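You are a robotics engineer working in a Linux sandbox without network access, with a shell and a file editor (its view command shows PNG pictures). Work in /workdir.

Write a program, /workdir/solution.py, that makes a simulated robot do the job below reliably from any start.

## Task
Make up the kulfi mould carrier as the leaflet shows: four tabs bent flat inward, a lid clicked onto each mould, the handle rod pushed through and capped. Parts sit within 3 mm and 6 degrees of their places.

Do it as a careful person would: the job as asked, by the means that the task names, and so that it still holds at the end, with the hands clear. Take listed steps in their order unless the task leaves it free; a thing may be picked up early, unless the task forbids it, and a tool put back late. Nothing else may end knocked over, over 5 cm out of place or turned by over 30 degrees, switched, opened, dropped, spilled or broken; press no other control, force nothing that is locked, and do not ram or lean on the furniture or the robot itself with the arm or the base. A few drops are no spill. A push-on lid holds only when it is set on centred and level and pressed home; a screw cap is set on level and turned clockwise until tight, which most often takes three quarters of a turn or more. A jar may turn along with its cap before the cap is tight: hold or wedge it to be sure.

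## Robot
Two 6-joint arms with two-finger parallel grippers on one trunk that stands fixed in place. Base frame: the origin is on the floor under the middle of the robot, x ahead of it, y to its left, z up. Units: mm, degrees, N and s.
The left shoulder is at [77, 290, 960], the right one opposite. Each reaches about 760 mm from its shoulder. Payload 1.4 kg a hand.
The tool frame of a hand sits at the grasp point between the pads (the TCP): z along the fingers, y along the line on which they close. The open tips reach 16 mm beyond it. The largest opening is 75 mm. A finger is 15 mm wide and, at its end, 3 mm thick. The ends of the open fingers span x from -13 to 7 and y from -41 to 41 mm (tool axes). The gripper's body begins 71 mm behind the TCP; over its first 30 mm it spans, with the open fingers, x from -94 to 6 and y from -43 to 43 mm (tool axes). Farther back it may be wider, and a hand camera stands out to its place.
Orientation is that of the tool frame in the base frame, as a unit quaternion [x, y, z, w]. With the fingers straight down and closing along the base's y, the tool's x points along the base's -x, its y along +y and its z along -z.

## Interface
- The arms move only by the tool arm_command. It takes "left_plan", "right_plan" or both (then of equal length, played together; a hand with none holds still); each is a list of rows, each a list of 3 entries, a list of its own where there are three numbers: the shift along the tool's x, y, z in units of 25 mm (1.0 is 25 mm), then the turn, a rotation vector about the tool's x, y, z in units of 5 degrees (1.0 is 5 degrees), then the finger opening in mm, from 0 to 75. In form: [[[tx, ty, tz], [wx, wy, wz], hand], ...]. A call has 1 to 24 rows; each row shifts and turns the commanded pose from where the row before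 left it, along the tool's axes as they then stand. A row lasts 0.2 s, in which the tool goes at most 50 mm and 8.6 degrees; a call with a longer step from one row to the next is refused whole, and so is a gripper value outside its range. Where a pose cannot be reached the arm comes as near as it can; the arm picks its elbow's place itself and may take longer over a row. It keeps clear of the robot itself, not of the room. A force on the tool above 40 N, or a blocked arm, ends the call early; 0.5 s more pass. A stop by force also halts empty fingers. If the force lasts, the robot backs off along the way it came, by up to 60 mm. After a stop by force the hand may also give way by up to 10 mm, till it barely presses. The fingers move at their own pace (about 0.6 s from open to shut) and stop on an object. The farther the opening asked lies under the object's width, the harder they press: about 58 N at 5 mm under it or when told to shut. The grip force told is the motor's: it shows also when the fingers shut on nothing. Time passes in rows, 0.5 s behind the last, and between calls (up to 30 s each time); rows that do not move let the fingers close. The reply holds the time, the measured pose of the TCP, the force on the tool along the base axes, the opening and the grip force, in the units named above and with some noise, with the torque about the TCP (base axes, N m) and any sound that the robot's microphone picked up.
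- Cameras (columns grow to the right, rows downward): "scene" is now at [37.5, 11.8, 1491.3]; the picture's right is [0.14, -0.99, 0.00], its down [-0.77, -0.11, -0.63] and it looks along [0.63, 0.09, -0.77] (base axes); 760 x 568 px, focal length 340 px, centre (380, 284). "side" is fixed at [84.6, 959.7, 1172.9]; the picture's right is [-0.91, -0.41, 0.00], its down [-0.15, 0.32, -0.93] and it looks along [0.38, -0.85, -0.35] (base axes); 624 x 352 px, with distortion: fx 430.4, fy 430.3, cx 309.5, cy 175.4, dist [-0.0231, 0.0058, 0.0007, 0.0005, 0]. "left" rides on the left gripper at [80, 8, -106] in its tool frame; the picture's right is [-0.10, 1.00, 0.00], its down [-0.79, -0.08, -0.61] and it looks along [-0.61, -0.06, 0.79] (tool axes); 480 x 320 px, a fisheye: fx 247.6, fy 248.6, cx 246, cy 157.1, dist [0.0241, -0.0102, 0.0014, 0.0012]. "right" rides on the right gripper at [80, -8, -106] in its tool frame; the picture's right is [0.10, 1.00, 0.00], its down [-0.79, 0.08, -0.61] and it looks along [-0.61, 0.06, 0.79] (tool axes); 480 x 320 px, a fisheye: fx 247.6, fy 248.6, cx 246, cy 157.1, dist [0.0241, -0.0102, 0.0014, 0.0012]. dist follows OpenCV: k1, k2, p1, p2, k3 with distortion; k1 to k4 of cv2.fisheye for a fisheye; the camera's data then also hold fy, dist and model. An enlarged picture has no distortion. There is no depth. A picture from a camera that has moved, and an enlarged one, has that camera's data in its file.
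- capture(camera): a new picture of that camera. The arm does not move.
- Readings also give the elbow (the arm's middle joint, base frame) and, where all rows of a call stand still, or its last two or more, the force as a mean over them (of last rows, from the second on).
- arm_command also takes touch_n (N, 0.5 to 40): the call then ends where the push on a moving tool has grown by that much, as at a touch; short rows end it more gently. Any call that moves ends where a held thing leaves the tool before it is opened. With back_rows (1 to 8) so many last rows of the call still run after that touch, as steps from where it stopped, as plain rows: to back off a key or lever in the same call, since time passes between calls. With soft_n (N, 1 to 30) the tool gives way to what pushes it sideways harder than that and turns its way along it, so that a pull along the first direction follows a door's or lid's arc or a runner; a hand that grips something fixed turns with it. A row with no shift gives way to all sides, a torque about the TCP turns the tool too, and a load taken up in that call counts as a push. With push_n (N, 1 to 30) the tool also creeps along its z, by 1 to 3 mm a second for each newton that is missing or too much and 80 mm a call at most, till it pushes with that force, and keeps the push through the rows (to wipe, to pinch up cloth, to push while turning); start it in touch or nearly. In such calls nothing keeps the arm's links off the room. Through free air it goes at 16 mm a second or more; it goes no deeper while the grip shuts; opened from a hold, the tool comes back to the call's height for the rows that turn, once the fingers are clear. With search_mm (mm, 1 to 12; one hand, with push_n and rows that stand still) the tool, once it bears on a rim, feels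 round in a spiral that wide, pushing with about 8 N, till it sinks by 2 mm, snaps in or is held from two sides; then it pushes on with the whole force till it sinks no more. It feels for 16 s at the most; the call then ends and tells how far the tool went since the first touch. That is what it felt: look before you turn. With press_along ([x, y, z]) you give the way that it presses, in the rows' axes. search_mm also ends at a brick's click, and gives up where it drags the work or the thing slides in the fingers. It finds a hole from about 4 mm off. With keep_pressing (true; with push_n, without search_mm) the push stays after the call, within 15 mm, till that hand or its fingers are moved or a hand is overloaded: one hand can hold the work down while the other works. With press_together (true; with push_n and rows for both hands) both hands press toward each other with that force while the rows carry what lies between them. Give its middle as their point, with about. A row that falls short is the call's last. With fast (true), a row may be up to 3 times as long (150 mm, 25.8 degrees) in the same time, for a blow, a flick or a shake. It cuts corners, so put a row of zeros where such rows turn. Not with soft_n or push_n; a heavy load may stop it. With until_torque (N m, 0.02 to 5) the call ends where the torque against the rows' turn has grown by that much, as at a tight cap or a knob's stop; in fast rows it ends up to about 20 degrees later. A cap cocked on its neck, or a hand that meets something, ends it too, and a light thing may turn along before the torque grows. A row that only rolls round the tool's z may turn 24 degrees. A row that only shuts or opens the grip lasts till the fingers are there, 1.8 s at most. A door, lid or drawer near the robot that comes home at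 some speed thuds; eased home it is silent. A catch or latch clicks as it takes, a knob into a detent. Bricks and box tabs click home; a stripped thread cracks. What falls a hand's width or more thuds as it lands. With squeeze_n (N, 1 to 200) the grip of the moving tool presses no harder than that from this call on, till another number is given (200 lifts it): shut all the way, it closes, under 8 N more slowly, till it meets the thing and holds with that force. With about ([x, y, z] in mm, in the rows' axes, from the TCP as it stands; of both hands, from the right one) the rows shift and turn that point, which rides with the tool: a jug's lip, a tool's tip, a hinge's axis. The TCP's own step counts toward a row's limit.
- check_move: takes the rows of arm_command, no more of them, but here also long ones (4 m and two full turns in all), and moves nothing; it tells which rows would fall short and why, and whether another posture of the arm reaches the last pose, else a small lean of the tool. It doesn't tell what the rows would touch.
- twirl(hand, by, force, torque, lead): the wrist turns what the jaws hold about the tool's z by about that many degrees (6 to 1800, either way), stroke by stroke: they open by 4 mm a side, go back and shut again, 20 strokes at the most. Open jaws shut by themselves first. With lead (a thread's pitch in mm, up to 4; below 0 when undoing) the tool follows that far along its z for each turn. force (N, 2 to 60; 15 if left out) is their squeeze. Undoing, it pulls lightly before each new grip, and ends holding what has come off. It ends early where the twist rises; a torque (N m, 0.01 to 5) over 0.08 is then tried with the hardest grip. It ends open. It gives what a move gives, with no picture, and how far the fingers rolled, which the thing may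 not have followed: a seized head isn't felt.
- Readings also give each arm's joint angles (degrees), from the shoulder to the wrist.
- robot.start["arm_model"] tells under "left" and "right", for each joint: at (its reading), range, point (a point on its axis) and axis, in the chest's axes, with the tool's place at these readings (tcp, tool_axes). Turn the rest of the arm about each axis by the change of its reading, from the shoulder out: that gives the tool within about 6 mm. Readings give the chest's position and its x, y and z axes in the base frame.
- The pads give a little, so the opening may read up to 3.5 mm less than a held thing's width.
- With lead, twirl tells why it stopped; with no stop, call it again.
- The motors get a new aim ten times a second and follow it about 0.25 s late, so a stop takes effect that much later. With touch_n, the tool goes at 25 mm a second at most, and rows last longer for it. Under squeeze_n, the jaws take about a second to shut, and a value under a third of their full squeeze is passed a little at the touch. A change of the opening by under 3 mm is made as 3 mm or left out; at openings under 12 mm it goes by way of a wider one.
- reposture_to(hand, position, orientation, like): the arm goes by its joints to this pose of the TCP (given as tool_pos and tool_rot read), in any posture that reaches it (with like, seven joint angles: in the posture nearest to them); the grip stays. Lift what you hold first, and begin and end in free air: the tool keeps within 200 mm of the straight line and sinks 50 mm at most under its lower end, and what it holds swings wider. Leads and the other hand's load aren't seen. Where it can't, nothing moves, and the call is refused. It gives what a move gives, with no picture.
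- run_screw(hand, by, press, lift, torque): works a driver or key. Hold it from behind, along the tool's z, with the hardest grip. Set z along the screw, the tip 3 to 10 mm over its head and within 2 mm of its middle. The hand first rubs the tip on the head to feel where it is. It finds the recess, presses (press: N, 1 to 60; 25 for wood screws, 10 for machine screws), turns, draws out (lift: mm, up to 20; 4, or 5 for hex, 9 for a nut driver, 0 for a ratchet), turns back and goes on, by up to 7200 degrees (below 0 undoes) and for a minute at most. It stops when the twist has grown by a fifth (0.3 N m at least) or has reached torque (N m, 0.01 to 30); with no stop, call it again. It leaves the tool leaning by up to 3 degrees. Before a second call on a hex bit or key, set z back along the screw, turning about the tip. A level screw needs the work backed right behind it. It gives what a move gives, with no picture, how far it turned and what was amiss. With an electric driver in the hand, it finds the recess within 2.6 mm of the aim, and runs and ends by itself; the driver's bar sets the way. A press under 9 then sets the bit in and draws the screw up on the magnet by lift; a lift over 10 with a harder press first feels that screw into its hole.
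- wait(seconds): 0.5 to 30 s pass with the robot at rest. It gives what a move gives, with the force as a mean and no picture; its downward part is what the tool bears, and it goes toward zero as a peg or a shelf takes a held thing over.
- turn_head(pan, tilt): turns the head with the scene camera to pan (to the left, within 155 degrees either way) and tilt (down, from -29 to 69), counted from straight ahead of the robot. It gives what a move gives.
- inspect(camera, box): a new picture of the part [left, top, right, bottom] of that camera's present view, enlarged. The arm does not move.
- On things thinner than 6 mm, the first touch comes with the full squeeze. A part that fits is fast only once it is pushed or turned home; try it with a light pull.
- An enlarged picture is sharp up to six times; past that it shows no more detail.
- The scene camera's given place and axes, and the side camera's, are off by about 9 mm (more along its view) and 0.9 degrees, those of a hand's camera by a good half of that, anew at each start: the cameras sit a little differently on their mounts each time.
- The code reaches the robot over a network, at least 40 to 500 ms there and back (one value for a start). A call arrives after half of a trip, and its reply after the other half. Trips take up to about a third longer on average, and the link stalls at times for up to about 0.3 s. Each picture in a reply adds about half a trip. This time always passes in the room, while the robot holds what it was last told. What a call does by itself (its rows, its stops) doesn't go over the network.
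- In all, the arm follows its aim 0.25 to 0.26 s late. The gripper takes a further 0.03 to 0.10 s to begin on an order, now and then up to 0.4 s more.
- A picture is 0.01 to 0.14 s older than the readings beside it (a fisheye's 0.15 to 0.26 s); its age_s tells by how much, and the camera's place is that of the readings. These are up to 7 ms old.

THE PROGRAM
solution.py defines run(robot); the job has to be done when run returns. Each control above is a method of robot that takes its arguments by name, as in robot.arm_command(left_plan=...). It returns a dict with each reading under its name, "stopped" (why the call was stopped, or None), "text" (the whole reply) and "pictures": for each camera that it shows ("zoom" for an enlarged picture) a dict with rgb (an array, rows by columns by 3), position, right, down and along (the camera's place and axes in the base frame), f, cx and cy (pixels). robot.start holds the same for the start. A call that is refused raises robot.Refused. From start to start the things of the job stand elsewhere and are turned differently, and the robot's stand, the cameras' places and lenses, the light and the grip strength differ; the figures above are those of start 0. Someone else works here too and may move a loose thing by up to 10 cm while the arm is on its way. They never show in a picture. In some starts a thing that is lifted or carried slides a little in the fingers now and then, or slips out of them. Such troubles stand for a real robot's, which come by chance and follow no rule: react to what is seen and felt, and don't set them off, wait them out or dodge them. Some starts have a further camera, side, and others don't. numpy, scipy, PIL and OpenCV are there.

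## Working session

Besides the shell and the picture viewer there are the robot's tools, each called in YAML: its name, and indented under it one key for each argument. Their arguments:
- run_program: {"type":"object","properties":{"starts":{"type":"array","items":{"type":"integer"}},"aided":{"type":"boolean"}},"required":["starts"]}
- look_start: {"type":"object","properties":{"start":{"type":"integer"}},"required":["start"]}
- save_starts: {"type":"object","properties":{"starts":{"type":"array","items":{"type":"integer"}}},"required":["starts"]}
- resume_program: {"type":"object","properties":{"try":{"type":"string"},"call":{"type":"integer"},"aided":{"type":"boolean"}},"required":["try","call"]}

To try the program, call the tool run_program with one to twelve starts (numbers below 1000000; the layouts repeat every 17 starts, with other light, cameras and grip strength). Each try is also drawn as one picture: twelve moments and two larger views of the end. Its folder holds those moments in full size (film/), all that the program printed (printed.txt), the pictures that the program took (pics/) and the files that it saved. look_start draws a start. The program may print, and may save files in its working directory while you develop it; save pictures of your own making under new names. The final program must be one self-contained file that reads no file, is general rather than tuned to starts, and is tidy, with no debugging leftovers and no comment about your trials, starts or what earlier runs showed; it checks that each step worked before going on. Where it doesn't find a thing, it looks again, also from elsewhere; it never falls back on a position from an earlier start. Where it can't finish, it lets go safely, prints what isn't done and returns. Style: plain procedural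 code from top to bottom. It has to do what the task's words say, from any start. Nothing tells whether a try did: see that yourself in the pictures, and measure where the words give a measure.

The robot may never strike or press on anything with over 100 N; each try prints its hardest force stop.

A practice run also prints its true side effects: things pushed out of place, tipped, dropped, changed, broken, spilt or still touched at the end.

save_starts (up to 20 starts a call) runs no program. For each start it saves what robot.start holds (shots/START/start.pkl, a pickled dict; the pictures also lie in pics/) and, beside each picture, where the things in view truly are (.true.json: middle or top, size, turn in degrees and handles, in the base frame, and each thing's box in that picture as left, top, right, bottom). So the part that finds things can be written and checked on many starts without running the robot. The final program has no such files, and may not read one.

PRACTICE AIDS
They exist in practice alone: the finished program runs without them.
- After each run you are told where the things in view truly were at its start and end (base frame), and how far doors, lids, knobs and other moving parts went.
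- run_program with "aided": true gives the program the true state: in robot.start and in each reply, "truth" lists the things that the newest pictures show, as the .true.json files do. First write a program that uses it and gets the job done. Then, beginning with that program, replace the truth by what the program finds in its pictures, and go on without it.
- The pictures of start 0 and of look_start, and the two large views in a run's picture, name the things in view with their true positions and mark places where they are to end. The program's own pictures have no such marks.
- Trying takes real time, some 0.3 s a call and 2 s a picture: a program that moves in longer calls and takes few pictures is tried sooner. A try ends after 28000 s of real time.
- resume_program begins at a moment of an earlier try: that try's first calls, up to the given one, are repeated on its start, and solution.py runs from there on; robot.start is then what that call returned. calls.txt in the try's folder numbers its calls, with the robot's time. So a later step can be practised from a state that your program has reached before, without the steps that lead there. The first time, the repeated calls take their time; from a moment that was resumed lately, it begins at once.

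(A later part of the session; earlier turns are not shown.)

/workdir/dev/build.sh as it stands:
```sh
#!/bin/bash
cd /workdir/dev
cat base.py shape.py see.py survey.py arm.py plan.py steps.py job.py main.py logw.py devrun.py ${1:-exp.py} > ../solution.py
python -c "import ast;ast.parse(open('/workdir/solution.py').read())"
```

```bash
cd /workdir/dev; sed -n 421,812p job.py
```

```text
    off = apply(inv(pose), middle_of(thing)) - MIDDLES[kind]
    near = np.hypot(*off[:2]) < {"mould": 15, "lid": 7}.get(kind, 4.5)
    log("seat", kind, near, "%.2f/%d" % (thing["match"], thing["seen"]), off)
    return off if near and thing["match"] > 0.62 and (kind == "rod" or has_its_colour([view], w["head"], thing, blockers)) else None


def review(w):
    """Checks from the head which parts sit on the carrier. Returns the kinds of those that don't sit as they were thought to."""
    park_both(w)
    view, plate, amiss = find_carrier(w), one(w, "plate"), []
    for thing in loose(w, "mould", "lid", "cap", "rod"):
        if thing["pose"][2, 3] > TABLE + DECK or within_carrier(w, thing):
            drop(w, thing)
    places = [("rod", rod_seat(w)), ("cap", cap_seat(w))] + [("lid", s) for s in LID_SEATS] + [("mould", s) for s in MOULD_SEATS]
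    for kind, seat in places:
        known = seated(w, kind, seat)
        covered = kind == "mould" and seated(w, "lid", shifted(seat, 77 * UP))
        if (known or missing(w, kind) > 0) and not covered:
            off = seen_at(w, view, kind, seat)
            drop(w, known)
            if off is not None and kind == "mould" and np.hypot(*off[:2]) > 4:
                w["things"].append({"kind": kind, "pose": plate["pose"] @ leaning(seat, off), "lift": 68})
            elif off is not None:
                attach(w, known or {"kind": kind, "fast": kind in ("mould", "rod")}, seat @ frame(None, off))
            amiss += [kind] if known and not seated(w, kind, seat) else []
    return amiss


def confirm(w):
    for kind in review(w):
        raise Trouble("a %s does not sit in its place" % kind)


# ---------------------------------------------------------------- moulds and lids

def next_carry(w, kind, seats):
    """A plan to bring a loose thing of a kind to the one of seats that is farthest from the right arm."""
    plate, right = one(w, "plate"), w["arms"]["right"]
    if not loose(w, kind):
        raise Trouble("a %s is missing" % kind)
    seat = max(seats, key=lambda s: reach_of(right, plate["pose"] @ s))
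    goal, under = plate["pose"] @ seat, [seated(w, "mould", shifted(seat, -77 * UP))]
    for _ in range(4):
        plan = best_plan(plan_carry(w, arm, t, [goal], under) for t in loose(w, kind) for arm in w["arms"].values())
        if plan["merit"] > -4:
            return plan

        def suits(P):
            arms = [arm for arm in w["arms"].values() if reach_of(arm, P) < 600]
            return any(plan_carry(w, arm, {"kind": kind, "pose": P}, [goal], under)["merit"] > max(plan["merit"] + 2, -4) for arm in arms)

        if not clear_away(w, loose(w, kind)[:3], suits):
            if plan["merit"] > POOR:
                return plan
            break
    raise Trouble("no way to bring a %s to the carrier" % kind)


def set_mould(w, plan):
    arm, mould, plate = plan["arm"], plan["thing"], one(w, "plate")
    seat = inv(plate["pose"]) @ plan["goal"]
    take(w, plan)
    travel(w, arm, shifted(hand_for(arm, plate["pose"] @ seat), 70 * UP))
    for _ in range(4):
        look_at_carrier(w, arm)
        T = hand_for(arm, plate["pose"] @ seat)
        if enter(w, arm, T, (56, 50, 44, 36)):
            break
        log("mould caught", difference(hand_pose(arm), T))
        bear(w, arm, [wound_up(arm, shifted(T, 70 * UP))])
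    else:
        raise Trouble("a mould does not go into its hole")
    glide(w, arm, shifted(T, 18 * UP), 6.0)
    glide(w, arm, shifted(T, -1 * UP), 5.0)
    log("mould down", difference(hand_pose(arm), T))
    let_go(w, arm, plate["pose"] @ seat)
    attach(w, mould, seat)


def empty_seats(w, kind, seats):
    return [s for s in seats if not seated(w, kind, s)]


def set_moulds(w):
    while empty_seats(w, "mould", MOULD_SEATS):
        set_mould(w, next_carry(w, "mould", empty_seats(w, "mould", MOULD_SEATS)))
        if not empty_seats(w, "mould", MOULD_SEATS):
            confirm(w)


def press_lid(w, plan):
    arm, lid, plate = plan["arm"], plan["thing"], one(w, "plate")
    seat = inv(plate["pose"]) @ plan["goal"]
    mould = seated(w, "mould", shifted(seat, -77 * UP))
    take(w, plan)
    travel(w, arm, shifted(hand_for(arm, plate["pose"] @ seat), 35 * UP))
    w["heard"] = ""
    for _ in range(4):
        look_at_carrier(w, arm)
        T, middle = hand_for(arm, plate["pose"] @ seat), apply(plate["pose"] @ seat, (0, 0, 6))
        mouth = shifted(T, 0.8 * (mould["pose"][:3, 3] - middle) * [1, 1, 0])
        enter(w, arm, mouth, (15, 10, 6))
        if bear_in(w, arm, mouth, middle, UP, 4):
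            break
        bear(w, arm, [wound_up(arm, shifted(T, 28 * UP))])
    else:
        raise Trouble("a lid does not go onto its mould")
    lid["fast"] = any(pulse(w, [(arm, T, -force * UP, middle)]) for force in (21, 25))
    log("lid pressed", lid["fast"], difference(hand_pose(arm), T))
    let_go(w, arm, plate["pose"] @ seat)
    attach(w, lid, seat)


def press_lids(w):
    while empty_seats(w, "lid", LID_SEATS):
        press_lid(w, next_carry(w, "lid", empty_seats(w, "lid", LID_SEATS)))
        if not empty_seats(w, "lid", LID_SEATS):
            confirm(w)
    for lid in all_of(w, "lid"):
        if not lid["fast"] and not lid.get("poked"):
            lid["fast"] = any(poke(w, apply(lid["pose"], (0, 0, LID_HEIGHT)), [lid], 12, force) for force in (28, 34))
            lid["poked"] = True


# ---------------------------------------------------------------- the rod and its cap

def watch(w, arm, eye, axis):
    """Brings a hand's camera to where it sees an eye from low down, clear of the head's view. Returns its picture without the rod."""
    field, best, points = obstacles(w, arm), (POOR, None), np.array([eye, eye - 40 * axis])
    for azimuth, distance, tilt in [(a, d, t) for a in np.roll((45, 35, 55, 25, 65), -w["blind"]) for d in (250, 290, 330) for t in (70, 60)]:
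        R = hand_axes(azimuth, tilt)
        T = frame(R, np.mean(points, 0) - R @ (arm["mount"][:3, 3] + distance * unit((-0.3, 0, 0.95))))
        score = merit(arm, field, [T], hand_skin(arm["width"]), best[0] + 0.5)
        if score > best[0] and not any(hidden(points, w["head"][:3, 3], b, 15).any() for b in arm_body(dict(arm, q=joints_to(arm, T)))):
            best = (score, T)
    if best[1] is None:
        raise Trouble("no place to watch the rod from")
    travel(w, arm, best[1])
    note_reading(w, w["robot"].wait(seconds=1.5))
    box_ = pixel_box(arm["lens"], hand_camera(arm), cloud([eye - 25 * axis], 58), 40)
    return dict(hand_zoom(w, arm, box_), box=box_)


def changes(view, before):
    """A picture that is dark where a view differs from an earlier one of the same scene."""
    now, then, near = np.log(view["soft"]), np.log(before["soft"]), np.ones((5, 5))
    now -= np.median(now - then, axis=(0, 1))
    excess = np.maximum(now - cv2.dilate(then, near), cv2.erode(then, near) - now).max(2)
    return make_view(dict(view, rgb=np.dstack([200 - 150 * np.clip(excess / 0.06 - 0.3, 0, 1)] * 3)))


def with_end_moved(arm, change):
    """The load's pose if its front end were off by change; a rod swings about its head."""
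    pose = carried_thing(arm)["pose"]
    if arm["load"]["kind"] == "cap":
        return shifted(pose, change)
    swing = swung(pose, pose[:3, 3], np.degrees(np.cross(pose[:3, 2], change) / SHAFT))
    return shifted(swing, change + SHAFT * (pose - swing)[:3, 2])


def front_end(kind, pose, eye, tone):
    """The end of a rod or cap that goes in first, as a thing of its own. A rod may show by its shading alone."""
    if kind == "cap":
        return {"kind": "cap", "pose": pose}
    pose = pose @ frame(None, (0, 0, SHAFT))
    M = silhouette([(4, -44), (4, -30), (4, -16), (4, -1.6), (2.5, 0)], apply(inv(pose), eye), 24, tone)
    M = M[(M[:, 2] > -2) | (abs(M[:, 5]) > 0.9)]
    shading = M[(M[:, 2] < -4) & (eye[2] > TABLE + 500)] * [0.5, 0.5, 1, 1, 1, 1, 1, 1, 1]
    return {"kind": "tip", "pose": pose, "outline": np.vstack([M, shading]), "middle": (0, 0, -20)}


def camera_on_plate(view, camera, plate, blockers):
    """The camera, shifted so that the plate is where the picture shows it. None if it does not show."""
    seen = dict(plate)
    slide(view, camera, seen, 8 * camera[:3, :2].T, blockers)
    adjust([view], camera, STILL, [(seen, [2, 2, 2, 0.01, 0.01, 0.01])], blockers + [seen], [3, 2, 1.5, 1, 0.7])
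    log("on plate %.2f/%d" % (seen["match"], seen["seen"]), (seen["pose"] - plate["pose"])[:3, 3])
    return shifted(camera, (plate["pose"] - seen["pose"])[:3, 3]) if seen["match"] > 0.5 and seen["seen"] > 10 else None


def lattice(spans, step):
    return np.stack(np.meshgrid(*[np.arange(-s, s + 0.1, step) for s in spans]), -1).reshape(-1, len(spans))


def camera_on_tip(view, camera, rod, blockers):
    """The camera, shifted so that the tip of the rod, which has play in the eyes, is where the picture shows it."""
    tip, change = front_end("rod", rod["pose"], camera[:3, 3], PLAIN), np.zeros(3)
    for span, step in ((6, 0.8), (1, 0.2)):
        shifts = change + lattice((span, span), step) @ camera[:3, :2].T
        support = scan(view, camera, tip, shifts, step, [b for b in blockers if b is not rod]) - 0.008 * np.linalg.norm(shifts, axis=1)
        change = shifts[support.argmax()]
    log("on tip %.2f" % support.max(), change)
    return shifted(camera, -change) if support.max() > 0.25 else camera


def end_shift(arm, views, blockers, far):
    """How far from its supposed place the views, (picture, camera, tone), show the load's front end, and how well each does."""
    axis = carried_thing(arm)["pose"][:3, 2]
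    side = unit(np.cross(UP, axis))
    axes = np.array([side, np.cross(axis, side), axis])

    def search(change, spans, step):
        shifts = lattice(spans, step) @ axes
        pose, kind = with_end_moved(arm, change), arm["load"]["kind"]
        support = np.array([scan(v, camera, front_end(kind, pose, camera[:3, 3], tone), shifts, step, blockers) for v, camera, tone in views])
        score = support.sum(0) - 0.004 * np.linalg.norm(change + shifts, axis=1)
        return score.max(), change + shifts[score.argmax()], support[:, score.argmax()]

    rough = max((search(k * 12 * axes[1], (min(far, 12), min(far, 6), 6), 1.2) for k in range(-(far // 12), far // 12 + 1)), key=lambda r: r[0])
    log("end", *rough[1:])
    return search(rough[1], (1.5, 1.5, 1.5), 0.25)[1:]


def sight_load(w, arm, watcher, target, far, before=None):
    """Corrects how the load is held from two pictures of its front end next to target, given the watcher's picture without it.

    Returns the size of the change, or None if the pictures do not both show the end."""
    plate, camera = one(w, "plate"), hand_camera(watcher)
    points = cloud([apply(plate["pose"], target), apply(hand_pose(arm), working_point(arm))], 25 + far / 2)
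    close = hand_zoom(w, watcher, before["box"] if before else pixel_box(watcher["lens"], camera, points, 40))
    parts = [t for t in w["things"] if "seat" in t] + [hand_body(a) for a in w["arms"].values()]
    views = []
    for view, camera, blockers in ((close, camera, parts), (head_zoom(w, points), w["head"], parts + in_the_way(w))):
        camera = camera_on_plate(view, camera, plate, blockers + [arm["load"]])
        if camera is not None and arm["load"]["kind"] == "cap":
            views.append((view, camera_on_tip(view, camera, one(w, "rod"), blockers + [plate, arm["load"]]), RED))
        elif camera is not None:
            views += [(view, camera, PLAIN)] + ([(changes(view, before), camera, DARK)] if view is close else [])
    change, support = end_shift(arm, views, parts + [plate], far) if views else (None, [0])
    log("end", change, support)
    if max(support) < 0.25 or before and (len(views) < 3 or min(support[1:]) < 0.25):
        return None
    arm["hold"] = inv(hand_pose(arm)) @ with_end_moved(arm, change)
    return np.linalg.norm(change)


def steer_rod(w, arm, T, pivot, across, step):
    """Takes the rod's tip to where it is with the hand at T, by sliding the rod through pivot and turning it there."""
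    for attempt in range(6):
        axis, way = carried_thing(arm)["pose"][:3, 2], way_to(arm, T)
        if np.linalg.norm(np.cross(axis, way)) < across * (1 + attempt / 5) and abs(way @ axis) < 2.5:
            return
        swing = np.degrees(np.cross(axis, way)) / np.linalg.norm(apply(T, working_point(arm)) - pivot)
        glide(w, arm, shifted(swung(hand_pose(arm), pivot, swing * (0.8 if attempt else 1)), (way @ axis) * axis), step)


def slide_rod(w, arm, far, step):
    glide(w, arm, shifted(hand_pose(arm), far * carried_thing(arm)["pose"][:3, 2]), step)


def thread_eye(w, arm, watcher, seat, depth, before):
    """Takes the rod's tip through the eye that lies depth mm along the seated rod. A miss shows by the carrier giving way."""
    plate, target = one(w, "plate"), apply(seat, (0, 0, depth))

    def line_up():
        return hand_for(arm, plate["pose"] @ seat @ frame(None, (0, 0, depth - SHAFT))), -(plate["pose"] @ seat)[:3, 2]

    def stop_short(short, across, aside=(0, 0, 0)):
        T, back = line_up()
        if depth:
            steer_rod(w, arm, shifted(T, short * back + aside), (plate["pose"] @ seat)[:3, 3], across, 6.0)
        else:
            arrive(w, arm, shifted(T, short * back + aside), across, 1 + across, 6.0, back)

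    find_carrier(w)
    for x, z in ((0, 0), (0, 0), (0, 2), (0, -2), (2, 0), (-2, 0), (0, 3.5), (0, -3.5)):
        for far in (12 if depth else 42, 12, 12, 24, 12):
            stop_short(24, 2.0)
            change = sight_load(w, arm, watcher, target, far, before)
            if change is not None and change < 3:
                break
        else:
            w["blind"] += 1
            raise Trouble("the rod's tip is not to be seen at the ear")
        stop_short(4.5, 0.9, (x, 0, z))
        log("before eye", way_to(arm, line_up()[0]), arm["force"])
        slide_rod(w, arm, short_of(arm, *line_up()) + 12, 2.5)
        find_carrier(w)
        if short_of(arm, *line_up()) < -6.5:
            sight_load(w, arm, watcher, target, 3, before)
        log("eye", way_to(arm, line_up()[0]), arm["force"])
        if short_of(arm, *line_up()) < -6.5:
            return
        slide_rod(w, arm, short_of(arm, *line_up()) - 22, 5.0)
        find_carrier(w)
    raise Trouble("the rod does not go through an eye")


def push_rod(w):
    arm, watcher, plate, rod = w["arms"]["left"], w["arms"]["right"], one(w, "plate"), one(w, "rod")
    if rod is None:
        raise Trouble("the rod is missing")
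    if "seat" in rod:
        return
    goal = plate["pose"] @ rod_seat(w)
    plan = plan_carry(w, arm, rod, [goal], [], -goal[:3, 2])
    if plan["merit"] <= POOR:
        raise Trouble("no way to take the rod")
    log("rod", "%.1f" % plan["merit"], (plan["pose"] @ plan["grasp"])[:3, 2], (plan["goal"] @ plan["grasp"])[:3, 2])
    seat, axis = inv(plate["pose"]) @ plan["goal"], goal[:3, 2]

    def along(short):
        return hand_for(arm, plate["pose"] @ seat @ frame(None, (0, 0, -short)))

    take(w, plan)
    T = along(SHAFT + 37)
    aloft = [swung(T, T[:3, 3], 22 * np.cross(axis, UP)), shifted(T, 90 * UP), shifted(T, (-90, 0, 60))]
    travel(w, arm, max(aloft, key=lambda P: hand_room(arm, solids_of(w["things"]), P, moving_skin(arm), 15)))
    before = watch(w, watcher, (plate["pose"] @ seat)[:3, 3], axis)
    travel(w, arm, T)
    look(w, arm)
    thread_eye(w, arm, watcher, seat, 0, before)
    before = watch(w, watcher, apply(plate["pose"] @ seat, (0, 0, 2 * EAR)), axis)
    for short in (195, 155, 115):
        glide(w, arm, along(short), 8.0)
        log("along", way_to(arm, along(short)), arm["force"])
    steer_rod(w, arm, along(75), (plate["pose"] @ seat)[:3, 3], 3.0, 8.0)
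    thread_eye(w, arm, watcher, seat, 2 * EAR, before)
    seat = seat @ frame(None, (0, 0, -short_of(arm, along(0), -axis)))
    let_go(w, arm, plate["pose"] @ seat)
    attach(w, rod, seat)


def back_rod(w, arm):
    """Pushes the rod home with the backs of the shut fingers, and leaves them there. Returns that pose in the plate's frame."""
    plate, rod = one(w, "plate"), one(w, "rod")
    goal, G = plate["pose"] @ rod_seat(w), shifted(grasps("rod")[0][0][0], (5, 0, -16))
    field, ways = obstacles(w, arm, [rod]), [(0, 0, 0), -22 * goal[:3, 2], 45 * UP - 22 * goal[:3, 2]]
    merits = {a: merit(arm, field, [shifted(spun(goal, a) @ G, d) for d in ways], hand_skin(0)) for a in range(-32, 33, 8)}
    spin = max(merits, key=lambda a: merits[a] - abs(a) / 16 * (merits[a] > POOR))
    if merits[spin] <= POOR:
        raise Trouble("no way to hold the rod")
    G = spun(rod_seat(w), spin) @ G
    travel(w, arm, shifted(plate["pose"] @ G, ways[-1]), 0)
    look_at_carrier(w, arm)
    arrive(w, arm, shifted(plate["pose"] @ G, -20 * goal[:3, 2]), 1.5, 2.5)
    bear(w, arm, [wound_up(arm, plate["pose"] @ G, 1.0 * goal[:3, 2])], 3)
    log("backed", difference(hand_pose(arm), plate["pose"] @ G))
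    attach(w, rod, rod_seat(w))
    return G


def press_cap(w):
    arm, other, plate, cap = w["arms"]["right"], w["arms"]["left"], one(w, "plate"), one(w, "cap")
    if cap is None:
        raise Trouble("the cap is missing")
    if "seat" in cap:
        return
    goal = plate["pose"] @ cap_seat(w)

    def plan_from(pose):
        return plan_carry(dict(w, things=[t for t in w["things"] if t is not cap]), arm, dict(cap, pose=pose), [goal], [], goal[:3, 2])

    for _ in range(3):
        if plan_from(cap["pose"])["merit"] < -2:
            clear_away(w, [cap], lambda P: reach_of(arm, P) < 520 and plan_from(P)["merit"] > -2)
    plan = dict(plan_from(cap["pose"]), thing=cap)
    if plan["merit"] <= POOR:
        raise Trouble("no way to bring the cap to the rod")
    log("cap", "%.1f" % plan["merit"], (plan["pose"] @ plan["grasp"])[:3, 2], (plan["goal"] @ plan["grasp"])[:3, 2], joints_to(arm, plan["goal"] @ plan["grasp"]))
    seat, back = inv(plate["pose"]) @ plan["goal"], goal[:3, 2]
    take(w, plan)
    travel(w, arm, shifted(hand_for(arm, plate["pose"] @ seat), 45 * back))
    behind = back_rod(w, other)
    w["heard"] = ""
    for x, z in ((0, 0), (0, 0), (0, 1.5), (0, -1.5), (1.5, 0), (-1.5, 0), (0, 3), (0, -3)):
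        arrive(w, arm, shifted(hand_for(arm, plate["pose"] @ seat), 42 * back), 1.5, 3.0, 8.0, back)
        if sight_load(w, arm, arm, apply(rod_seat(w), (0, 0, SHAFT)), 8) is None:
            raise Trouble("the cap is not to be seen at the ear")
        T, back = shifted(hand_for(arm, plate["pose"] @ seat), (x, 0, z)), (plate["pose"] @ seat)[:3, 2]
        middle, backing = apply(plate["pose"] @ seat, (0, 0, 8)), hand_pose(other)
        enter(w, arm, T, (19, 13, 8), back)
        if bear_in(w, arm, T, middle, back, 2.5) and short_of(other, backing, -back) < 5:
            break
        log("cap butts", way_to(arm, T), way_to(other, backing))
        bear(w, arm, [wound_up(arm, shifted(T, 30 * back))])
        bear(w, other, [wound_up(other, plate["pose"] @ behind, force * back) for force in (3, 1)], 3)
    else:
        raise Trouble("the cap does not go onto the rod")
    head = apply(plate["pose"] @ rod_seat(w), (0, 0, -16))
    for force in (12, 18, 24, 30):
        snapped = pulse(w, [(arm, T, -force * back, middle), (other, plate["pose"] @ behind, force * back, head)])
        log("cap pressed", force, snapped, way_to(arm, T), difference(hand_pose(other), plate["pose"] @ behind))
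        if snapped:
            break
    bear(w, other, [wound_up(other, shifted(hand_pose(other), -20 * back))])
    if not snapped:
        raise Trouble("the cap does not click onto the rod")
    let_go(w, arm, plate["pose"] @ seat, back)
    attach(w, cap, seat)
    cap["fast"] = True
    confirm(w)
```

```bash
cd /workdir/dev; ./build.sh exp7.py; cp ../solution.py old/035.py; cat devrun.py | head -150; cat logw.py; cat brief.sh seg.sh
```

```text
import glob as _glob, time as _time, traceback as _tb
np.set_printoptions(precision=2, suppress=True, linewidth=170)
_W = {}
FROM = "*"


def log(*a):
    with open("notes.txt", "a") as f:
        print("[%d]" % _W["w"]["robot"].n, *a, file=f)


def checkpoint(w, name):
    r = w["robot"].wait(seconds=0.5)
    note_reading(w, r)
    key = "%.2f_%.1f_%.1f" % (r["time"], r["left_tool_pos"][0], r["right_tool_pos"][0])
    _pickle.dump({k: v for k, v in w.items() if k != "robot"}, open("ck_%s_%s.pkl" % (name, key), "wb"))
    log("CHECKPOINT", name, key)


def _where(e):
    return [f.name for f in _tb.extract_tb(e.__traceback__)][1:] if isinstance(e, Trouble) else "".join(_tb.format_exception(e))


_new_world = new_world


def new_world(robot):
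    robot = Logged(robot)
    r = robot.start
    if r["time"] < 1:
        w = _new_world(robot)
    else:
        files = sorted(_glob.glob("/workdir/runs/%s/ck_*.pkl" % FROM), key=lambda f: abs(float(f.split("_")[-3]) - r["time"]))
        w = _pickle.load(open(files[0], "rb"))
        _note_reading(w, r)
        for side, arm in w["arms"].items():
            arm.setdefault("calibrated", True)
        for t in all_of(w, "tab"):
            t.setdefault("rounds", 0), t.setdefault("fast", False)
        w["robot"] = robot
    _W["w"] = w
    return w


_place_hand = place_hand


def place_hand(arm, views, things, focus=()):
    before = [f["pose"] for f, _ in focus]
    errors = arm["errors"].copy()
    out = _place_hand(arm, views, things, focus)
    d = difference(hand_pose(arm), modelled_hand(arm, errors))
    log("look", arm["side"][0], "%.2f/%d" % out, d, *["| %s %.2f/%d %s" % (f["kind"], f["match"], f["seen"], difference(f["pose"], b)) for (f, _), b in zip(focus, before)])
    with open("looks.pkl", "ab") as f:
        _pickle.dump((_W["w"]["robot"].n, dict(arm), [dict(t) for t in things], [dict(t) for t, _ in focus]), f)
    return out


def snap(w, points, arm=None):
    return head_zoom(w, points)


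_fit_load = fit_load


def fit_load(arm, views):
    before = arm["hold"]
    out = _fit_load(arm, views)
    log("load", arm["load"]["kind"], "%.2f" % out, difference(inv(before) @ arm["hold"], np.eye(4)))
    return out


_head_look = head_look


def head_look(w, focus, *a, **k):
    for arm in w["arms"].values():
        if arm["load"]:
            carried_thing(arm)
    before = [f["pose"] for f, _ in focus]
    out = _head_look(w, focus, *a, **k)
    log("head", *["| %s %.2f/%d %s" % (f["kind"], f["match"], f["seen"], difference(f["pose"], b)) for (f, _), b in zip(focus, before)])
    with open("heads.pkl", "ab") as f:
        _pickle.dump((_W["w"]["robot"].n, w["head"], [dict(t) for t in w["things"]], [dict(t) for t, _ in focus]), f)
    return out


_note_reading = note_reading


def note_reading(w, reply):
    _note_reading(w, reply)
    for row in reply["text"].split("\n"):
        k = row.split(":")[0]
        if not (k.startswith(("left_", "right_", "chest", "head pan", "time", "stops so far")) or "allow a turn" in k):
            log("TEXT", row[:200])


_take = take


def take(w, plan):
    G = plan["pose"] @ plan["grasp"]
    log("TAKE", plan["arm"]["side"], plan["thing"]["kind"], plan["pose"][:3, 3].round(), "tilt %.0f merit %.1f" % (np.degrees(np.arccos(-G[2, 2])), plan["merit"]),
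        "" if plan["goal"] is None else plan["goal"][:3, 3].round())
    _take(w, plan)


def _stepper(step):
    def wrapped(w):
        n = w["robot"].n
        step(w)
        if w["robot"].n > n:
            checkpoint(w, step.__name__.replace("_", ""))
    return wrapped


get_ready, place_pan, fit_plate, survey_again, set_moulds, press_lids, push_rod = map(_stepper, (get_ready, place_pan, fit_plate, survey_again, set_moulds, press_lids, push_rod))
_run = run


def run(robot):
    t0 = _time.time()
    _run(robot)
    log("real", _time.time() - t0, left_to_do(_W["w"]))


import copy as _copy
_sight_load = sight_load


def sight_load(w, arm, watcher, target, far, before=None):
    carried_thing(arm)
    state = _copy.deepcopy({k: v for k, v in w.items() if k not in ("robot", "wide")})
    out = _sight_load(w, arm, watcher, target, far, before)
    with open("sights.pkl", "ab") as f:
        _pickle.dump((w["robot"].n, state, arm["side"], watcher["side"], target, far, before and before["box"], arm["hold"]), f)
    return out
import pickle as _pickle


class Logged:
    def __init__(self, robot):
        self.robot, self.start, self.Refused, self.n = robot, robot.start, robot.Refused, 0
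        self.file = open("log.pkl", "wb")
        self.note("start", {}, robot.start)

    def note(self, name, args, r):
        lean = dict(r)
        lean["pictures"] = {c: {k: v for k, v in p.items() if k != "rgb"} for c, p in r.get("pictures", {}).items()}
        _pickle.dump((self.n, name, args, lean), self.file)
        self.file.flush()

    def __getattr__(self, name):
        def call(**args):
            self.n += 1
            r = getattr(self.robot, name)(**args)
            self.note(name, args, r)
            return r
        return call
#!/bin/bash
# usage: brief.sh run [extra-regex]
grep -E "TAKE|TROUBLE|TEXT|CHECKPOINT|DONE|surveyed|first|stand|real|caught|Error${2:+|$2}" /workdir/runs/$1/notes.txt | grep -v "heard: snap" | sed 's/CHECKPOINT/CK/; s/  */ /g' | cut -c1-170
#!/bin/bash
# usage: seg.sh run from to
awk -F'[][]' -v a=$2 -v b=$3 '$2>=a && $2<=b' /workdir/runs/$1/notes.txt | sed 's/  */ /g; s/\[ /[/g; s/ \]/]/g' | cut -c1-${4:-170}
```

run_program:
  starts: [69,70,71,73,74,75]

```text
start 69: the program ran to its end; ended at 861 s after 338 calls; force stops 0; side effects: none; picture: runs/035_start69/film.png
truly, at the start (base frame, mm): carrier pan middle [464.0, 198.0, 786.0], turned -89.0 degrees; hole plate middle [488.0, 478.0, 824.0], turned -90.0 degrees; kulfi mould middle [532.0, 49.0, 803.0], turned 37.0 degrees; kulfi mould middle [526.0, -250.0, 803.0], turned -93.0 degrees; kulfi mould middle [641.0, 4.0, 803.0], turned -44.0 degrees; kulfi mould middle [344.0, 194.0, 803.0], turned 102.0 degrees; kulfi mould middle [634.0, -71.0, 803.0], turned 95.0 degrees; kulfi mould middle [603.0, -223.0, 803.0], turned -42.0 degrees; handle rod middle [343.0, 455.0, 780.0], turned -169.0 degrees; mould lid middle [332.0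, -222.0, 766.0], turned -81.0 degrees; mould lid middle [332.0, -58.0, 766.0], turned -108.0 degrees; mould lid middle [343.0, -139.0, 766.0], turned 139.0 degrees; mould lid middle [339.0, 66.0, 766.0], turned 94.0 degrees; mould lid middle [422.0, 42.0, 766.0], turned -73.0 degrees; mould lid middle [421.0, -162.0, 766.0], turned 167.0 degrees; rod cap middle [450.0, 332.0, 768.0], turned 33.0 degrees
truly, at the end (base frame, mm): carrier pan middle [391.0, 162.0, 786.0], turned -90.0 degrees; hole plate middle [392.0, 163.0, 858.0], turned -90.0 degrees; kulfi mould middle [425.0, 220.0, 805.0], turned 19.0 degrees; kulfi mould middle [526.0, -250.0, 803.0], turned -93.0 degrees; kulfi mould middle [361.0, 162.0, 806.0], turned -15.0 degrees; kulfi mould middle [452.0, 375.0, 777.0], turned 49.0 degrees; kulfi mould middle [426.0, 164.0, 805.0], turned 113.0 degrees; kulfi mould middle [359.0, 222.0, 805.0], turned 12.0 degrees; handle rod middle [343.0, 455.0, 780.0], turned -169.0 degrees; mould lid middle [332.0, -222.0, 766.0], turned -81.0 degrees; mould lid middle [332.0, -58.0, 766.0], turned -108.0 degrees; mould lid middle [343.0, -139.0, 766.0], turned 139.0 degrees; mould lid middle [370.0, -309.0, 766.0], turned 46.0 degrees; mould lid middle [335.0, -388.0, 766.0], turned -134.0 degrees; mould lid middle [421.0, -162.0, 766.0], turned 167.0 degrees; rod cap middle [450.0, 332.0, 768.0], turned 33.0 degrees
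Taking stock, because dropped on purpose.
Taking stock, because a pose is out of the left arm's reach.
Taking stock, because a pose is out of the left arm's reach.
Taking stock, because a pose is out of the left arm's reach.
Taking stock, because a pose is out of the left arm's reach.
Taking stock, because a pose is out of the left arm's reach.
Taking stock, because a pose is out of the left arm's reach.
Not done: tabs bent flat (0 of 4); moulds in the holes (4 of 6); lids clicked on (0 of 6); rod through the eyes (0 of 1); cap clicked on (0 of 1).

start 70: the program ran to its end; ended at 841 s after 378 calls; force stops 0; side effects: none; picture: runs/035_start70/film.png
truly, at the start (base frame, mm): carrier pan middle [471.0, 180.0, 786.0], turned 14.0 degrees; hole plate middle [549.0, 458.0, 819.0], turned 92.0 degrees; kulfi mould middle [485.0, -185.0, 803.0], turned -106.0 degrees; kulfi mould middle [672.0, -184.0, 803.0], turned 81.0 degrees; kulfi mould middle [692.0, 63.0, 803.0], turned 163.0 degrees; kulfi mould middle [578.0, -197.0, 803.0], turned -16.0 degrees; kulfi mould middle [691.0, -9.0, 803.0], turned -145.0 degrees; kulfi mould middle [553.0, -87.0, 809.0], turned -90.0 degrees; handle rod middle [414.0, 539.0, 780.0], turned 178.0 degrees; mould lid middle [461.0, 306.0, 766.0], turned -91.0 degrees; mould lid middle [481.0, -28.0, 766.0], turned -6.0 degrees; mould lid middle [348.0, -23.0, 766.0], turned -126.0 degrees; mould lid middle [376.0, 51.0, 766.0], turned -10.0 degrees; mould lid middle [387.0, -185.0, 766.0], turned -59.0 degrees; mould lid middle [399.0, -102.0, 766.0], turned -87.0 degrees; rod cap middle [480.0, 538.0, 768.0], turned 12.0 degrees
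truly, at the end (base frame, mm): carrier pan middle [393.0, 134.0, 786.0], turned 90.0 degrees; hole plate middle [394.0, 133.0, 858.0], turned 90.0 degrees; kulfi mould middle [426.0, 193.0, 805.0], turned -64.0 degrees; kulfi mould middle [427.0, 132.0, 805.0], turned 134.0 degrees; kulfi mould middle [360.0, 193.0, 806.0], turned 170.0 degrees; kulfi mould middle [427.0, 75.0, 805.0], turned 26.0 degrees; kulfi mould middle [361.0, 134.0, 805.0], turned -115.0 degrees; kulfi mould middle [362.0, 74.0, 805.0], turned -98.0 degrees; handle rod middle [395.0, 138.0, 894.0], turned -180.0 degrees; mould lid middle [461.0, 306.0, 766.0], turned -91.0 degrees; mould lid middle [481.0, -28.0, 766.0], turned -6.0 degrees; mould lid middle [348.0, -23.0, 766.0], turned -126.0 degrees; mould lid middle [364.0, 342.0, 766.0], turned 61.0 degrees; mould lid middle [387.0, -185.0, 766.0], turned -59.0 degrees; mould lid middle [399.0, -102.0, 766.0], turned -87.0 degrees; rod cap middle [480.0, 538.0, 768.0], turned 12.0 degrees
Taking stock, because dropped on purpose.
Taking stock, because dropped on purpose.
Not done: tabs bent flat (0 of 4); lids clicked on (0 of 6); cap clicked on (0 of 1).

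start 71: the program ran to its end; ended at 796 s after 369 calls; force stops 0; side effects: kulfi mould0 on the floor; picture: runs/035_start71/film.png
truly, at the start (base frame, mm): carrier pan middle [526.0, 191.0, 786.0], turned -100.0 degrees; hole plate middle [561.0, 518.0, 822.0], turned 88.0 degrees; kulfi mould middle [533.0, 44.0, 803.0], turned -174.0 degrees; kulfi mould middle [685.0, -182.0, 803.0], turned 99.0 degrees; kulfi mould middle [495.0, -239.0, 803.0], turned 176.0 degrees; kulfi mould middle [373.0, 147.0, 803.0], turned -30.0 degrees; kulfi mould middle [604.0, 42.0, 803.0], turned 103.0 degrees; kulfi mould middle [694.0, -97.0, 803.0], turned -20.0 degrees; handle rod middle [432.0, 458.0, 780.0], turned 174.0 degrees; mould lid middle [390.0, 66.0, 766.0], turned -105.0 degrees; mould lid middle [379.0, -85.0, 766.0], turned -83.0 degrees; mould lid middle [384.0, -182.0, 766.0], turned -68.0 degrees; mould lid middle [392.0, -13.0, 766.0], turned -86.0 degrees; mould lid middle [467.0, -77.0, 766.0], turned -104.0 degrees; mould lid middle [473.0, -167.0, 766.0], turned -97.0 degrees; rod cap middle [356.0, 530.0, 768.0], turned -49.0 degrees
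truly, at the end (base frame, mm): carrier pan middle [397.0, 141.0, 786.0], turned -90.0 degrees; hole plate middle [398.0, 141.0, 858.0], turned 90.0 degrees; kulfi mould middle [315.0, 384.0, 17.0], turned 80.0 degrees; kulfi mould middle [364.0, 142.0, 805.0], turned 141.0 degrees; kulfi mould middle [431.0, 200.0, 805.0], turned -142.0 degrees; kulfi mould middle [431.0, 139.0, 806.0], turned -49.0 degrees; kulfi mould middle [367.0, 198.0, 805.0], turned 109.0 degrees; kulfi mould middle [432.0, 84.0, 806.0], turned -51.0 degrees; handle rod middle [432.0, 458.0, 780.0], turned 174.0 degrees; mould lid middle [415.0, -269.0, 766.0], turned -105.0 degrees; mould lid middle [379.0, -85.0, 766.0], turned -83.0 degrees; mould lid middle [384.0, -182.0, 766.0], turned -68.0 degrees; mould lid middle [392.0, -13.0, 766.0], turned -86.0 degrees; mould lid middle [467.0, -77.0, 766.0], turned -104.0 degrees; mould lid middle [473.0, -167.0, 766.0], turned -97.0 degrees; rod cap middle [356.0, 530.0, 768.0], turned -49.0 degrees
Taking stock, because dropped on purpose.
Taking stock, because a mould is missing.
Taking stock, because a mould is missing.
Taking stock, because a mould is missing.
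Taking stock, because a mould is missing.
Taking stock, because a mould is missing.
Taking stock, because a mould is missing.
Not done: tabs bent flat (0 of 4); moulds in the holes (5 of 6); lids clicked on (0 of 6); rod through the eyes (0 of 1); cap clicked on (0 of 1).

start 73: the program ran to its end; ended at 637 s after 337 calls; force stops 0; side effects: none; picture: runs/035_start73/film.png
truly, at the start (base frame, mm): carrier pan middle [454.0, 237.0, 786.0], turned -179.0 degrees; hole plate middle [544.0, 580.0, 824.0], turned -96.0 degrees; kulfi mould middle [586.0, 110.0, 803.0], turned -26.0 degrees; kulfi mould middle [699.0, -56.0, 803.0], turned -88.0 degrees; kulfi mould middle [691.0, 57.0, 803.0], turned -139.0 degrees; kulfi mould middle [475.0, 124.0, 803.0], turned -34.0 degrees; kulfi mould middle [588.0, -159.0, 803.0], turned 74.0 degrees; kulfi mould middle [395.0, -219.0, 803.0], turned -93.0 degrees; handle rod middle [384.0, 495.0, 780.0], turned -172.0 degrees; mould lid middle [395.0, 55.0, 766.0], turned -90.0 degrees; mould lid middle [395.0, -23.0, 766.0], turned 117.0 degrees; mould lid middle [377.0, -93.0, 766.0], turned 90.0 degrees; mould lid middle [468.0, 27.0, 766.0], turned -92.0 degrees; mould lid middle [352.0, 125.0, 766.0], turned -20.0 degrees; mould lid middle [451.0, -140.0, 766.0], turned -112.0 degrees; rod cap middle [602.0, 301.0, 768.0], turned 22.0 degrees
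truly, at the end (base frame, mm): carrier pan middle [396.0, 133.0, 786.0], turned -89.0 degrees; hole plate middle [398.0, 133.0, 858.0], turned -89.0 degrees; kulfi mould middle [364.0, 191.0, 805.0], turned -20.0 degrees; kulfi mould middle [364.0, 133.0, 805.0], turned -59.0 degrees; kulfi mould middle [431.0, 75.0, 805.0], turned -121.0 degrees; kulfi mould middle [470.0, 377.0, 788.0], turned -55.0 degrees; kulfi mould middle [432.0, 133.0, 805.0], turned 103.0 degrees; kulfi mould middle [431.0, 193.0, 806.0], turned -51.0 degrees; handle rod middle [384.0, 495.0, 780.0], turned -172.0 degrees; mould lid middle [398.0, -308.0, 766.0], turned -138.0 degrees; mould lid middle [395.0, -23.0, 766.0], turned 117.0 degrees; mould lid middle [377.0, -93.0, 766.0], turned 90.0 degrees; mould lid middle [420.0, -408.0, 766.0], turned -142.0 degrees; mould lid middle [470.0, 370.0, 766.0], turned 64.0 degrees; mould lid middle [451.0, -140.0, 766.0], turned -112.0 degrees; rod cap middle [602.0, 301.0, 768.0], turned 22.0 degrees
Taking stock, because dropped on purpose.
Taking stock, because no way to bring a mould to the carrier.
Taking stock, because no way to bring a mould to the carrier.
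Taking stock, because no way to bring a mould to the carrier.
Taking stock, because no way to bring a mould to the carrier.
Taking stock, because no way to bring a mould to the carrier.
Taking stock, because no way to bring a mould to the carrier.
Not done: tabs bent flat (0 of 4); moulds in the holes (5 of 6); lids clicked on (0 of 6); rod through the eyes (0 of 1); cap clicked on (0 of 1).

start 74: the program ran to its end; ended at 936 s after 386 calls; force stops 0; side effects: kulfi mould3 on the floor; picture: runs/035_start74/film.png
truly, at the start (base frame, mm): carrier pan middle [479.0, 187.0, 786.0], turned 174.0 degrees; hole plate middle [569.0, 512.0, 820.0], turned 92.0 degrees; kulfi mould middle [694.0, -48.0, 803.0], turned -132.0 degrees; kulfi mould middle [685.0, -208.0, 803.0], turned 1.0 degrees; kulfi mould middle [681.0, -147.0, 803.0], turned 5.0 degrees; kulfi mould middle [520.0, 48.0, 803.0], turned 85.0 degrees; kulfi mould middle [389.0, -279.0, 803.0], turned 115.0 degrees; kulfi mould middle [646.0, -267.0, 803.0], turned -98.0 degrees; handle rod middle [432.0, 429.0, 780.0], turned 161.0 degrees; mould lid middle [380.0, 3.0, 766.0], turned 81.0 degrees; mould lid middle [379.0, -150.0, 766.0], turned -72.0 degrees; mould lid middle [461.0, -276.0, 766.0], turned -17.0 degrees; mould lid middle [451.0, -16.0, 766.0], turned 169.0 degrees; mould lid middle [454.0, -112.0, 766.0], turned -97.0 degrees; mould lid middle [472.0, -203.0, 766.0], turned 177.0 degrees; rod cap middle [463.0, 38.0, 768.0], turned 178.0 degrees
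truly, at the end (base frame, mm): carrier pan middle [402.0, 156.0, 786.0], turned -90.0 degrees; hole plate middle [404.0, 158.0, 858.0], turned 90.0 degrees; kulfi mould middle [438.0, 99.0, 805.0], turned -103.0 degrees; kulfi mould middle [438.0, 158.0, 806.0], turned 32.0 degrees; kulfi mould middle [371.0, 159.0, 805.0], turned 58.0 degrees; kulfi mould middle [512.0, 1818.0, 17.0], turned 12.0 degrees; kulfi mould middle [371.0, 217.0, 805.0], turned 169.0 degrees; kulfi mould middle [437.0, 217.0, 805.0], turned -56.0 degrees; handle rod middle [433.0, 429.0, 780.0], turned 161.0 degrees; mould lid middle [380.0, 3.0, 766.0], turned 81.0 degrees; mould lid middle [379.0, -150.0, 766.0], turned -72.0 degrees; mould lid middle [461.0, -276.0, 766.0], turned -17.0 degrees; mould lid middle [451.0, -16.0, 766.0], turned 169.0 degrees; mould lid middle [454.0, -112.0, 766.0], turned -97.0 degrees; mould lid middle [472.0, -203.0, 766.0], turned 177.0 degrees; rod cap middle [380.0, -76.0, 768.0], turned -169.0 degrees
Taking stock, because dropped on purpose.
Taking stock, because the carrier is not where it was.
Taking stock, because a mould is missing.
Taking stock, because a mould is missing.
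Taking stock, because a mould is missing.
Taking stock, because a mould is missing.
Taking stock, because a mould is missing.
Taking stock, because a mould is missing.
Not done: tabs bent flat (0 of 4); moulds in the holes (5 of 6); lids clicked on (0 of 6); rod through the eyes (0 of 1); cap clicked on (0 of 1).

start 75: the program ran to its end; ended at 626 s after 355 calls; force stops 0; side effects: none; picture: runs/035_start75/film.png
truly, at the start (base frame, mm): carrier pan middle [508.0, 155.0, 786.0], turned -80.0 degrees; hole plate middle [566.0, 542.0, 819.0], turned 88.0 degrees; kulfi mould middle [691.0, -129.0, 803.0], turned 16.0 degrees; kulfi mould middle [495.0, -205.0, 803.0], turned 101.0 degrees; kulfi mould middle [666.0, -215.0, 803.0], turned -168.0 degrees; kulfi mould middle [634.0, 0.0, 803.0], turned -51.0 degrees; kulfi mould middle [616.0, -289.0, 803.0], turned 74.0 degrees; kulfi mould middle [617.0, -124.0, 809.0], turned -99.0 degrees; handle rod middle [439.0, 469.0, 780.0], turned -176.0 degrees; mould lid middle [370.0, -31.0, 766.0], turned -5.0 degrees; mould lid middle [391.0, -123.0, 766.0], turned -123.0 degrees; mould lid middle [423.0, -246.0, 766.0], turned 72.0 degrees; mould lid middle [457.0, -20.0, 766.0], turned 51.0 degrees; mould lid middle [376.0, 73.0, 766.0], turned -51.0 degrees; mould lid middle [527.0, -287.0, 766.0], turned 39.0 degrees; rod cap middle [564.0, 326.0, 768.0], turned -40.0 degrees
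truly, at the end (base frame, mm): carrier pan middle [415.0, 131.0, 786.0], turned -91.0 degrees; hole plate middle [415.0, 132.0, 858.0], turned 90.0 degrees; kulfi mould middle [449.0, 74.0, 805.0], turned -3.0 degrees; kulfi mould middle [384.0, 74.0, 806.0], turned 164.0 degrees; kulfi mould middle [450.0, 191.0, 806.0], turned -123.0 degrees; kulfi mould middle [383.0, 133.0, 806.0], turned -22.0 degrees; kulfi mould middle [450.0, 133.0, 806.0], turned 117.0 degrees; kulfi mould middle [384.0, 191.0, 806.0], turned -69.0 degrees; handle rod middle [416.0, 139.0, 894.0], turned 180.0 degrees; mould lid middle [370.0, -31.0, 766.0], turned -5.0 degrees; mould lid middle [391.0, -123.0, 766.0], turned -123.0 degrees; mould lid middle [423.0, -246.0, 766.0], turned 72.0 degrees; mould lid middle [457.0, -20.0, 766.0], turned 51.0 degrees; mould lid middle [370.0, -320.0, 766.0], turned -103.0 degrees; mould lid middle [527.0, -287.0, 766.0], turned 39.0 degrees; rod cap middle [564.0, 326.0, 768.0], turned -40.0 degrees
Taking stock, because dropped on purpose.
Taking stock, because dropped on purpose.
Not done: tabs bent flat (0 of 4); lids clicked on (0 of 6); cap clicked on (0 of 1).
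```

```bash
cd /workdir/dev; for s in 69 70 75; do echo == $s; ./brief.sh 035_start$s "DROPPING|LEANING|seat mould" | cut -c1-150 | grep -v "CK " | tail -32; done
```

```text
== 69
[267] surveyed {} [(np.float64(0.8839285714285714), array([428.27, 392.25, 772.11]))]
[268] TAKE left mould [ 529. -262. 760.] tilt 61 merit 0.9 [431. 92. 761.]
[271] TROUBLE a pose is out of the left arm's reach ['wrapped', 'set_moulds', 'set_mould', 'take', 'take', 'take', 'arrive', 'glide', 'motors_for']
[278] seat mould True 1.00/40 [-0.82 0.41 0.02]
[278] seat mould True 1.00/40 [ 1.22 -0.01 0.01]
[278] seat mould True 1.00/40 [0.39 0.56 0.01]
[278] seat mould True 1.00/40 [-1.01 0.5 0.01]
[278] surveyed {} [(np.float64(0.8839285714285714), array([427.76, 391.59, 772.09]))]
[279] TAKE left mould [ 529. -262. 760.] tilt 61 merit 0.9 [431. 92. 761.]
[282] TROUBLE a pose is out of the left arm's reach ['wrapped', 'set_moulds', 'set_mould', 'take', 'take', 'take', 'arrive', 'glide', 'motors_for']
[289] seat mould True 1.00/40 [-0.83 0.44 0.02]
[289] seat mould True 1.00/40 [1.2 0.02 0.01]
[289] seat mould True 1.00/40 [0.4 0.58 0.01]
[289] seat mould True 1.00/40 [-1.01 0.52 0.01]
[298] surveyed {} [(np.float64(0.8482142857142857), array([427.52, 391.42, 772.09]))]
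[299] TAKE left mould [ 529. -262. 760.] tilt 61 merit 0.9 [431. 92. 761.]
[303] TROUBLE a pose is out of the left arm's reach ['wrapped', 'set_moulds', 'set_mould', 'take', 'take', 'take', 'arrive', 'glide', 'motors_for']
[310] seat mould True 1.00/40 [-0.86 0.43 0.02]
[310] seat mould True 1.00/40 [1.17 0.03 0.01]
[310] seat mould True 1.00/40 [0.38 0.58 0.01]
[310] seat mould True 1.00/40 [-1.02 0.53 0.01]
[310] surveyed {} [(np.float64(0.8482142857142857), array([427.29, 391.26, 772.07]))]
[311] TAKE left mould [ 529. -262. 760.] tilt 61 merit 0.9 [431. 92. 761.]
[314] TROUBLE a pose is out of the left arm's reach ['wrapped', 'set_moulds', 'set_mould', 'take', 'take', 'take', 'arrive', 'glide', 'motors_for']
[321] seat mould True 1.00/40 [-0.88 0.47 0.02]
[321] seat mould True 1.00/40 [1.17 0.06 0.01]
[321] seat mould True 1.00/40 [0.37 0.6 0.01]
[321] seat mould True 1.00/40 [-1.02 0.55 0.01]
[330] surveyed {} [(np.float64(0.8421052631578947), array([427.47, 391.34, 772.09]))]
[331] TAKE left mould [ 529. -262. 760.] tilt 61 merit 0.9 [431. 92. 761.]
[335] TROUBLE a pose is out of the left arm's reach ['wrapped', 'set_moulds', 'set_mould', 'take', 'take', 'take', 'arrive', 'glide', 'motors_for']
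[338] real 1230.4140419960022 ['tabs bent flat (0 of 4)', 'moulds in the holes (4 of 6)', 'lids clicked on (0 of 6)', 'rod through the eyes (0 of 1)',
== 70
[120] seat mould True 0.20/40 [0.09 2.58 0. ]
[120] seat mould True 0.10/40 [ -6.22 -11.88 -2.44]
[120] seat mould True 0.23/40 [ 2.54 -8.12 -0.96]
[120] seat mould True 0.10/40 [ 1.77 -2.37 -0. ]
[120] seat mould True 0.20/40 [ 0.1 -7.47 -0.7 ]
[133] surveyed {} [(np.float64(0.7258064516129032), array([ 340.48, -384.07, 772.01]))]
[134] TAKE right mould [ 490. -188. 760.] tilt 40 merit 5.4 [430. 190. 762.]
[157] TAKE left mould [697. 58. 760.] tilt 55 merit 4.2 [363. 191. 762.]
[183] TAKE right mould [ 676. -188. 760.] tilt 48 merit 3.5 [429. 132. 762.]
[214] TAKE right mould [696. -14. 760.] tilt 61 merit 3.7 [366. 131. 762.]
[237] TAKE left mould [ 582. -201. 760.] tilt 61 merit -0.4 [429. 71. 762.]
[262] TAKE right mould [ 340. -384. 772.] tilt 7 merit -0.8 [ 354. -380. 772.]
[276] LEANING
[280] TAKE right mould [ 358. -380. 772.] tilt 39 merit 2.0 [367. 72. 762.]
[302] seat mould True 1.00/40 [-0.7 -0.24 0.01]
[302] seat mould True 1.00/40 [-0.55 -0.93 0.01]
[302] seat mould True 1.00/40 [-0.32 -0.5 0.01]
[302] seat mould True 1.00/40 [ 0.99 -0.73 0.01]
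[302] seat mould True 1.00/40 [1.19 0.51 0.02]
[302] seat mould True 1.00/40 [ 0.19 -0.81 0.01]
[303] TAKE left rod [426. 646. 780.] tilt 49 merit 4.3 [401. 241. 895.]
[317] DROPPING rod
[318] TROUBLE dropped on purpose ['wrapped', 'push_rod', 'take']
[325] seat mould True 1.00/40 [-0.7 -0.31 0.01]
[325] seat mould True 1.00/40 [-0.58 -1. 0.01]
[325] seat mould True 1.00/40 [-0.3 -0.6 0.01]
[325] seat mould True 1.00/40 [ 0.99 -0.77 0.01]
[325] seat mould True 1.00/40 [1.19 0.41 0.02]
[325] seat mould True 1.00/40 [ 0.21 -0.87 0.01]
[325] surveyed {} []
[326] TAKE left rod [473. 643. 770.] tilt 25 merit 1.2 [401. 241. 895.]
[378] real 1320.8542120456696 ['tabs bent flat (0 of 4)', 'lids clicked on (0 of 6)', 'cap clicked on (0 of 1)']
== 75
[112] seat mould True 0.33/40 [ 6.8 -12.64 -2.81]
[112] seat mould True 0.10/40 [ -5. -10.79 -1.89]
[112] seat mould True 0.15/40 [-0.44 -1.58 -0. ]
[112] seat mould False 0.15/40 [-10.98 -10.72 -3.22]
[112] seat mould True 0.17/40 [-0.18 -1.77 -0. ]
[125] surveyed {} [(np.float64(0.8387096774193549), array([ 375.86, -360.61, 771.87]))]
[126] TAKE right mould [ 660. -214. 760.] tilt 48 merit 4.8 [441. 188. 761.]
[148] TAKE right mould [ 610. -123. 766.] tilt 40 merit 5.3 [376. 192. 761.]
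[170] TAKE right mould [ 610. -287. 760.] tilt 40 merit 4.8 [441. 133. 762.]
[191] TAKE right mould [627. 0. 760.] tilt 48 merit 4.7 [375. 133. 762.]
[212] TAKE right mould [ 685. -128. 760.] tilt 55 merit -1.6 [439. 74. 762.]
[233] TAKE right mould [ 376. -361. 772.] tilt 22 merit -1.6 [ 384. -400. 772.]
[247] LEANING
[251] TAKE right mould [ 387. -402. 772.] tilt 38 merit 2.8 [376. 76. 762.]
[279] seat mould True 1.00/40 [-0.38 0.59 0.01]
[279] seat mould True 1.00/40 [-1.17 0.81 0.01]
[279] seat mould True 1.00/40 [-0.7 0.53 0.02]
[279] seat mould True 1.00/40 [-1.07 0.79 0.01]
[279] seat mould True 1.00/40 [0.07 0.61 0.01]
[279] seat mould True 1.00/40 [-0.46 0.1 0.01]
[280] TAKE left rod [422. 578. 780.] tilt 41 merit 4.5 [409. 243. 894.]
[288] DROPPING rod
[289] TROUBLE dropped on purpose ['wrapped', 'push_rod', 'take']
[296] seat mould True 1.00/40 [-0.39 0.69 0.01]
[296] seat mould True 1.00/40 [-1.13 0.87 0.01]
[296] seat mould True 1.00/40 [-0.7 0.57 0.02]
[296] seat mould True 1.00/40 [-1.02 0.83 0.01]
[296] seat mould True 1.00/40 [0.09 0.6 0.01]
[296] seat mould True 1.00/40 [-0.41 0.12 0.01]
[296] surveyed {} []
[297] TAKE left rod [487. 577. 770.] tilt 13 merit 4.4 [409. 243. 894.]
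[355] real 1108.9291305541992 ['tabs bent flat (0 of 4)', 'lids clicked on (0 of 6)', 'cap clicked on (0 of 1)']
```

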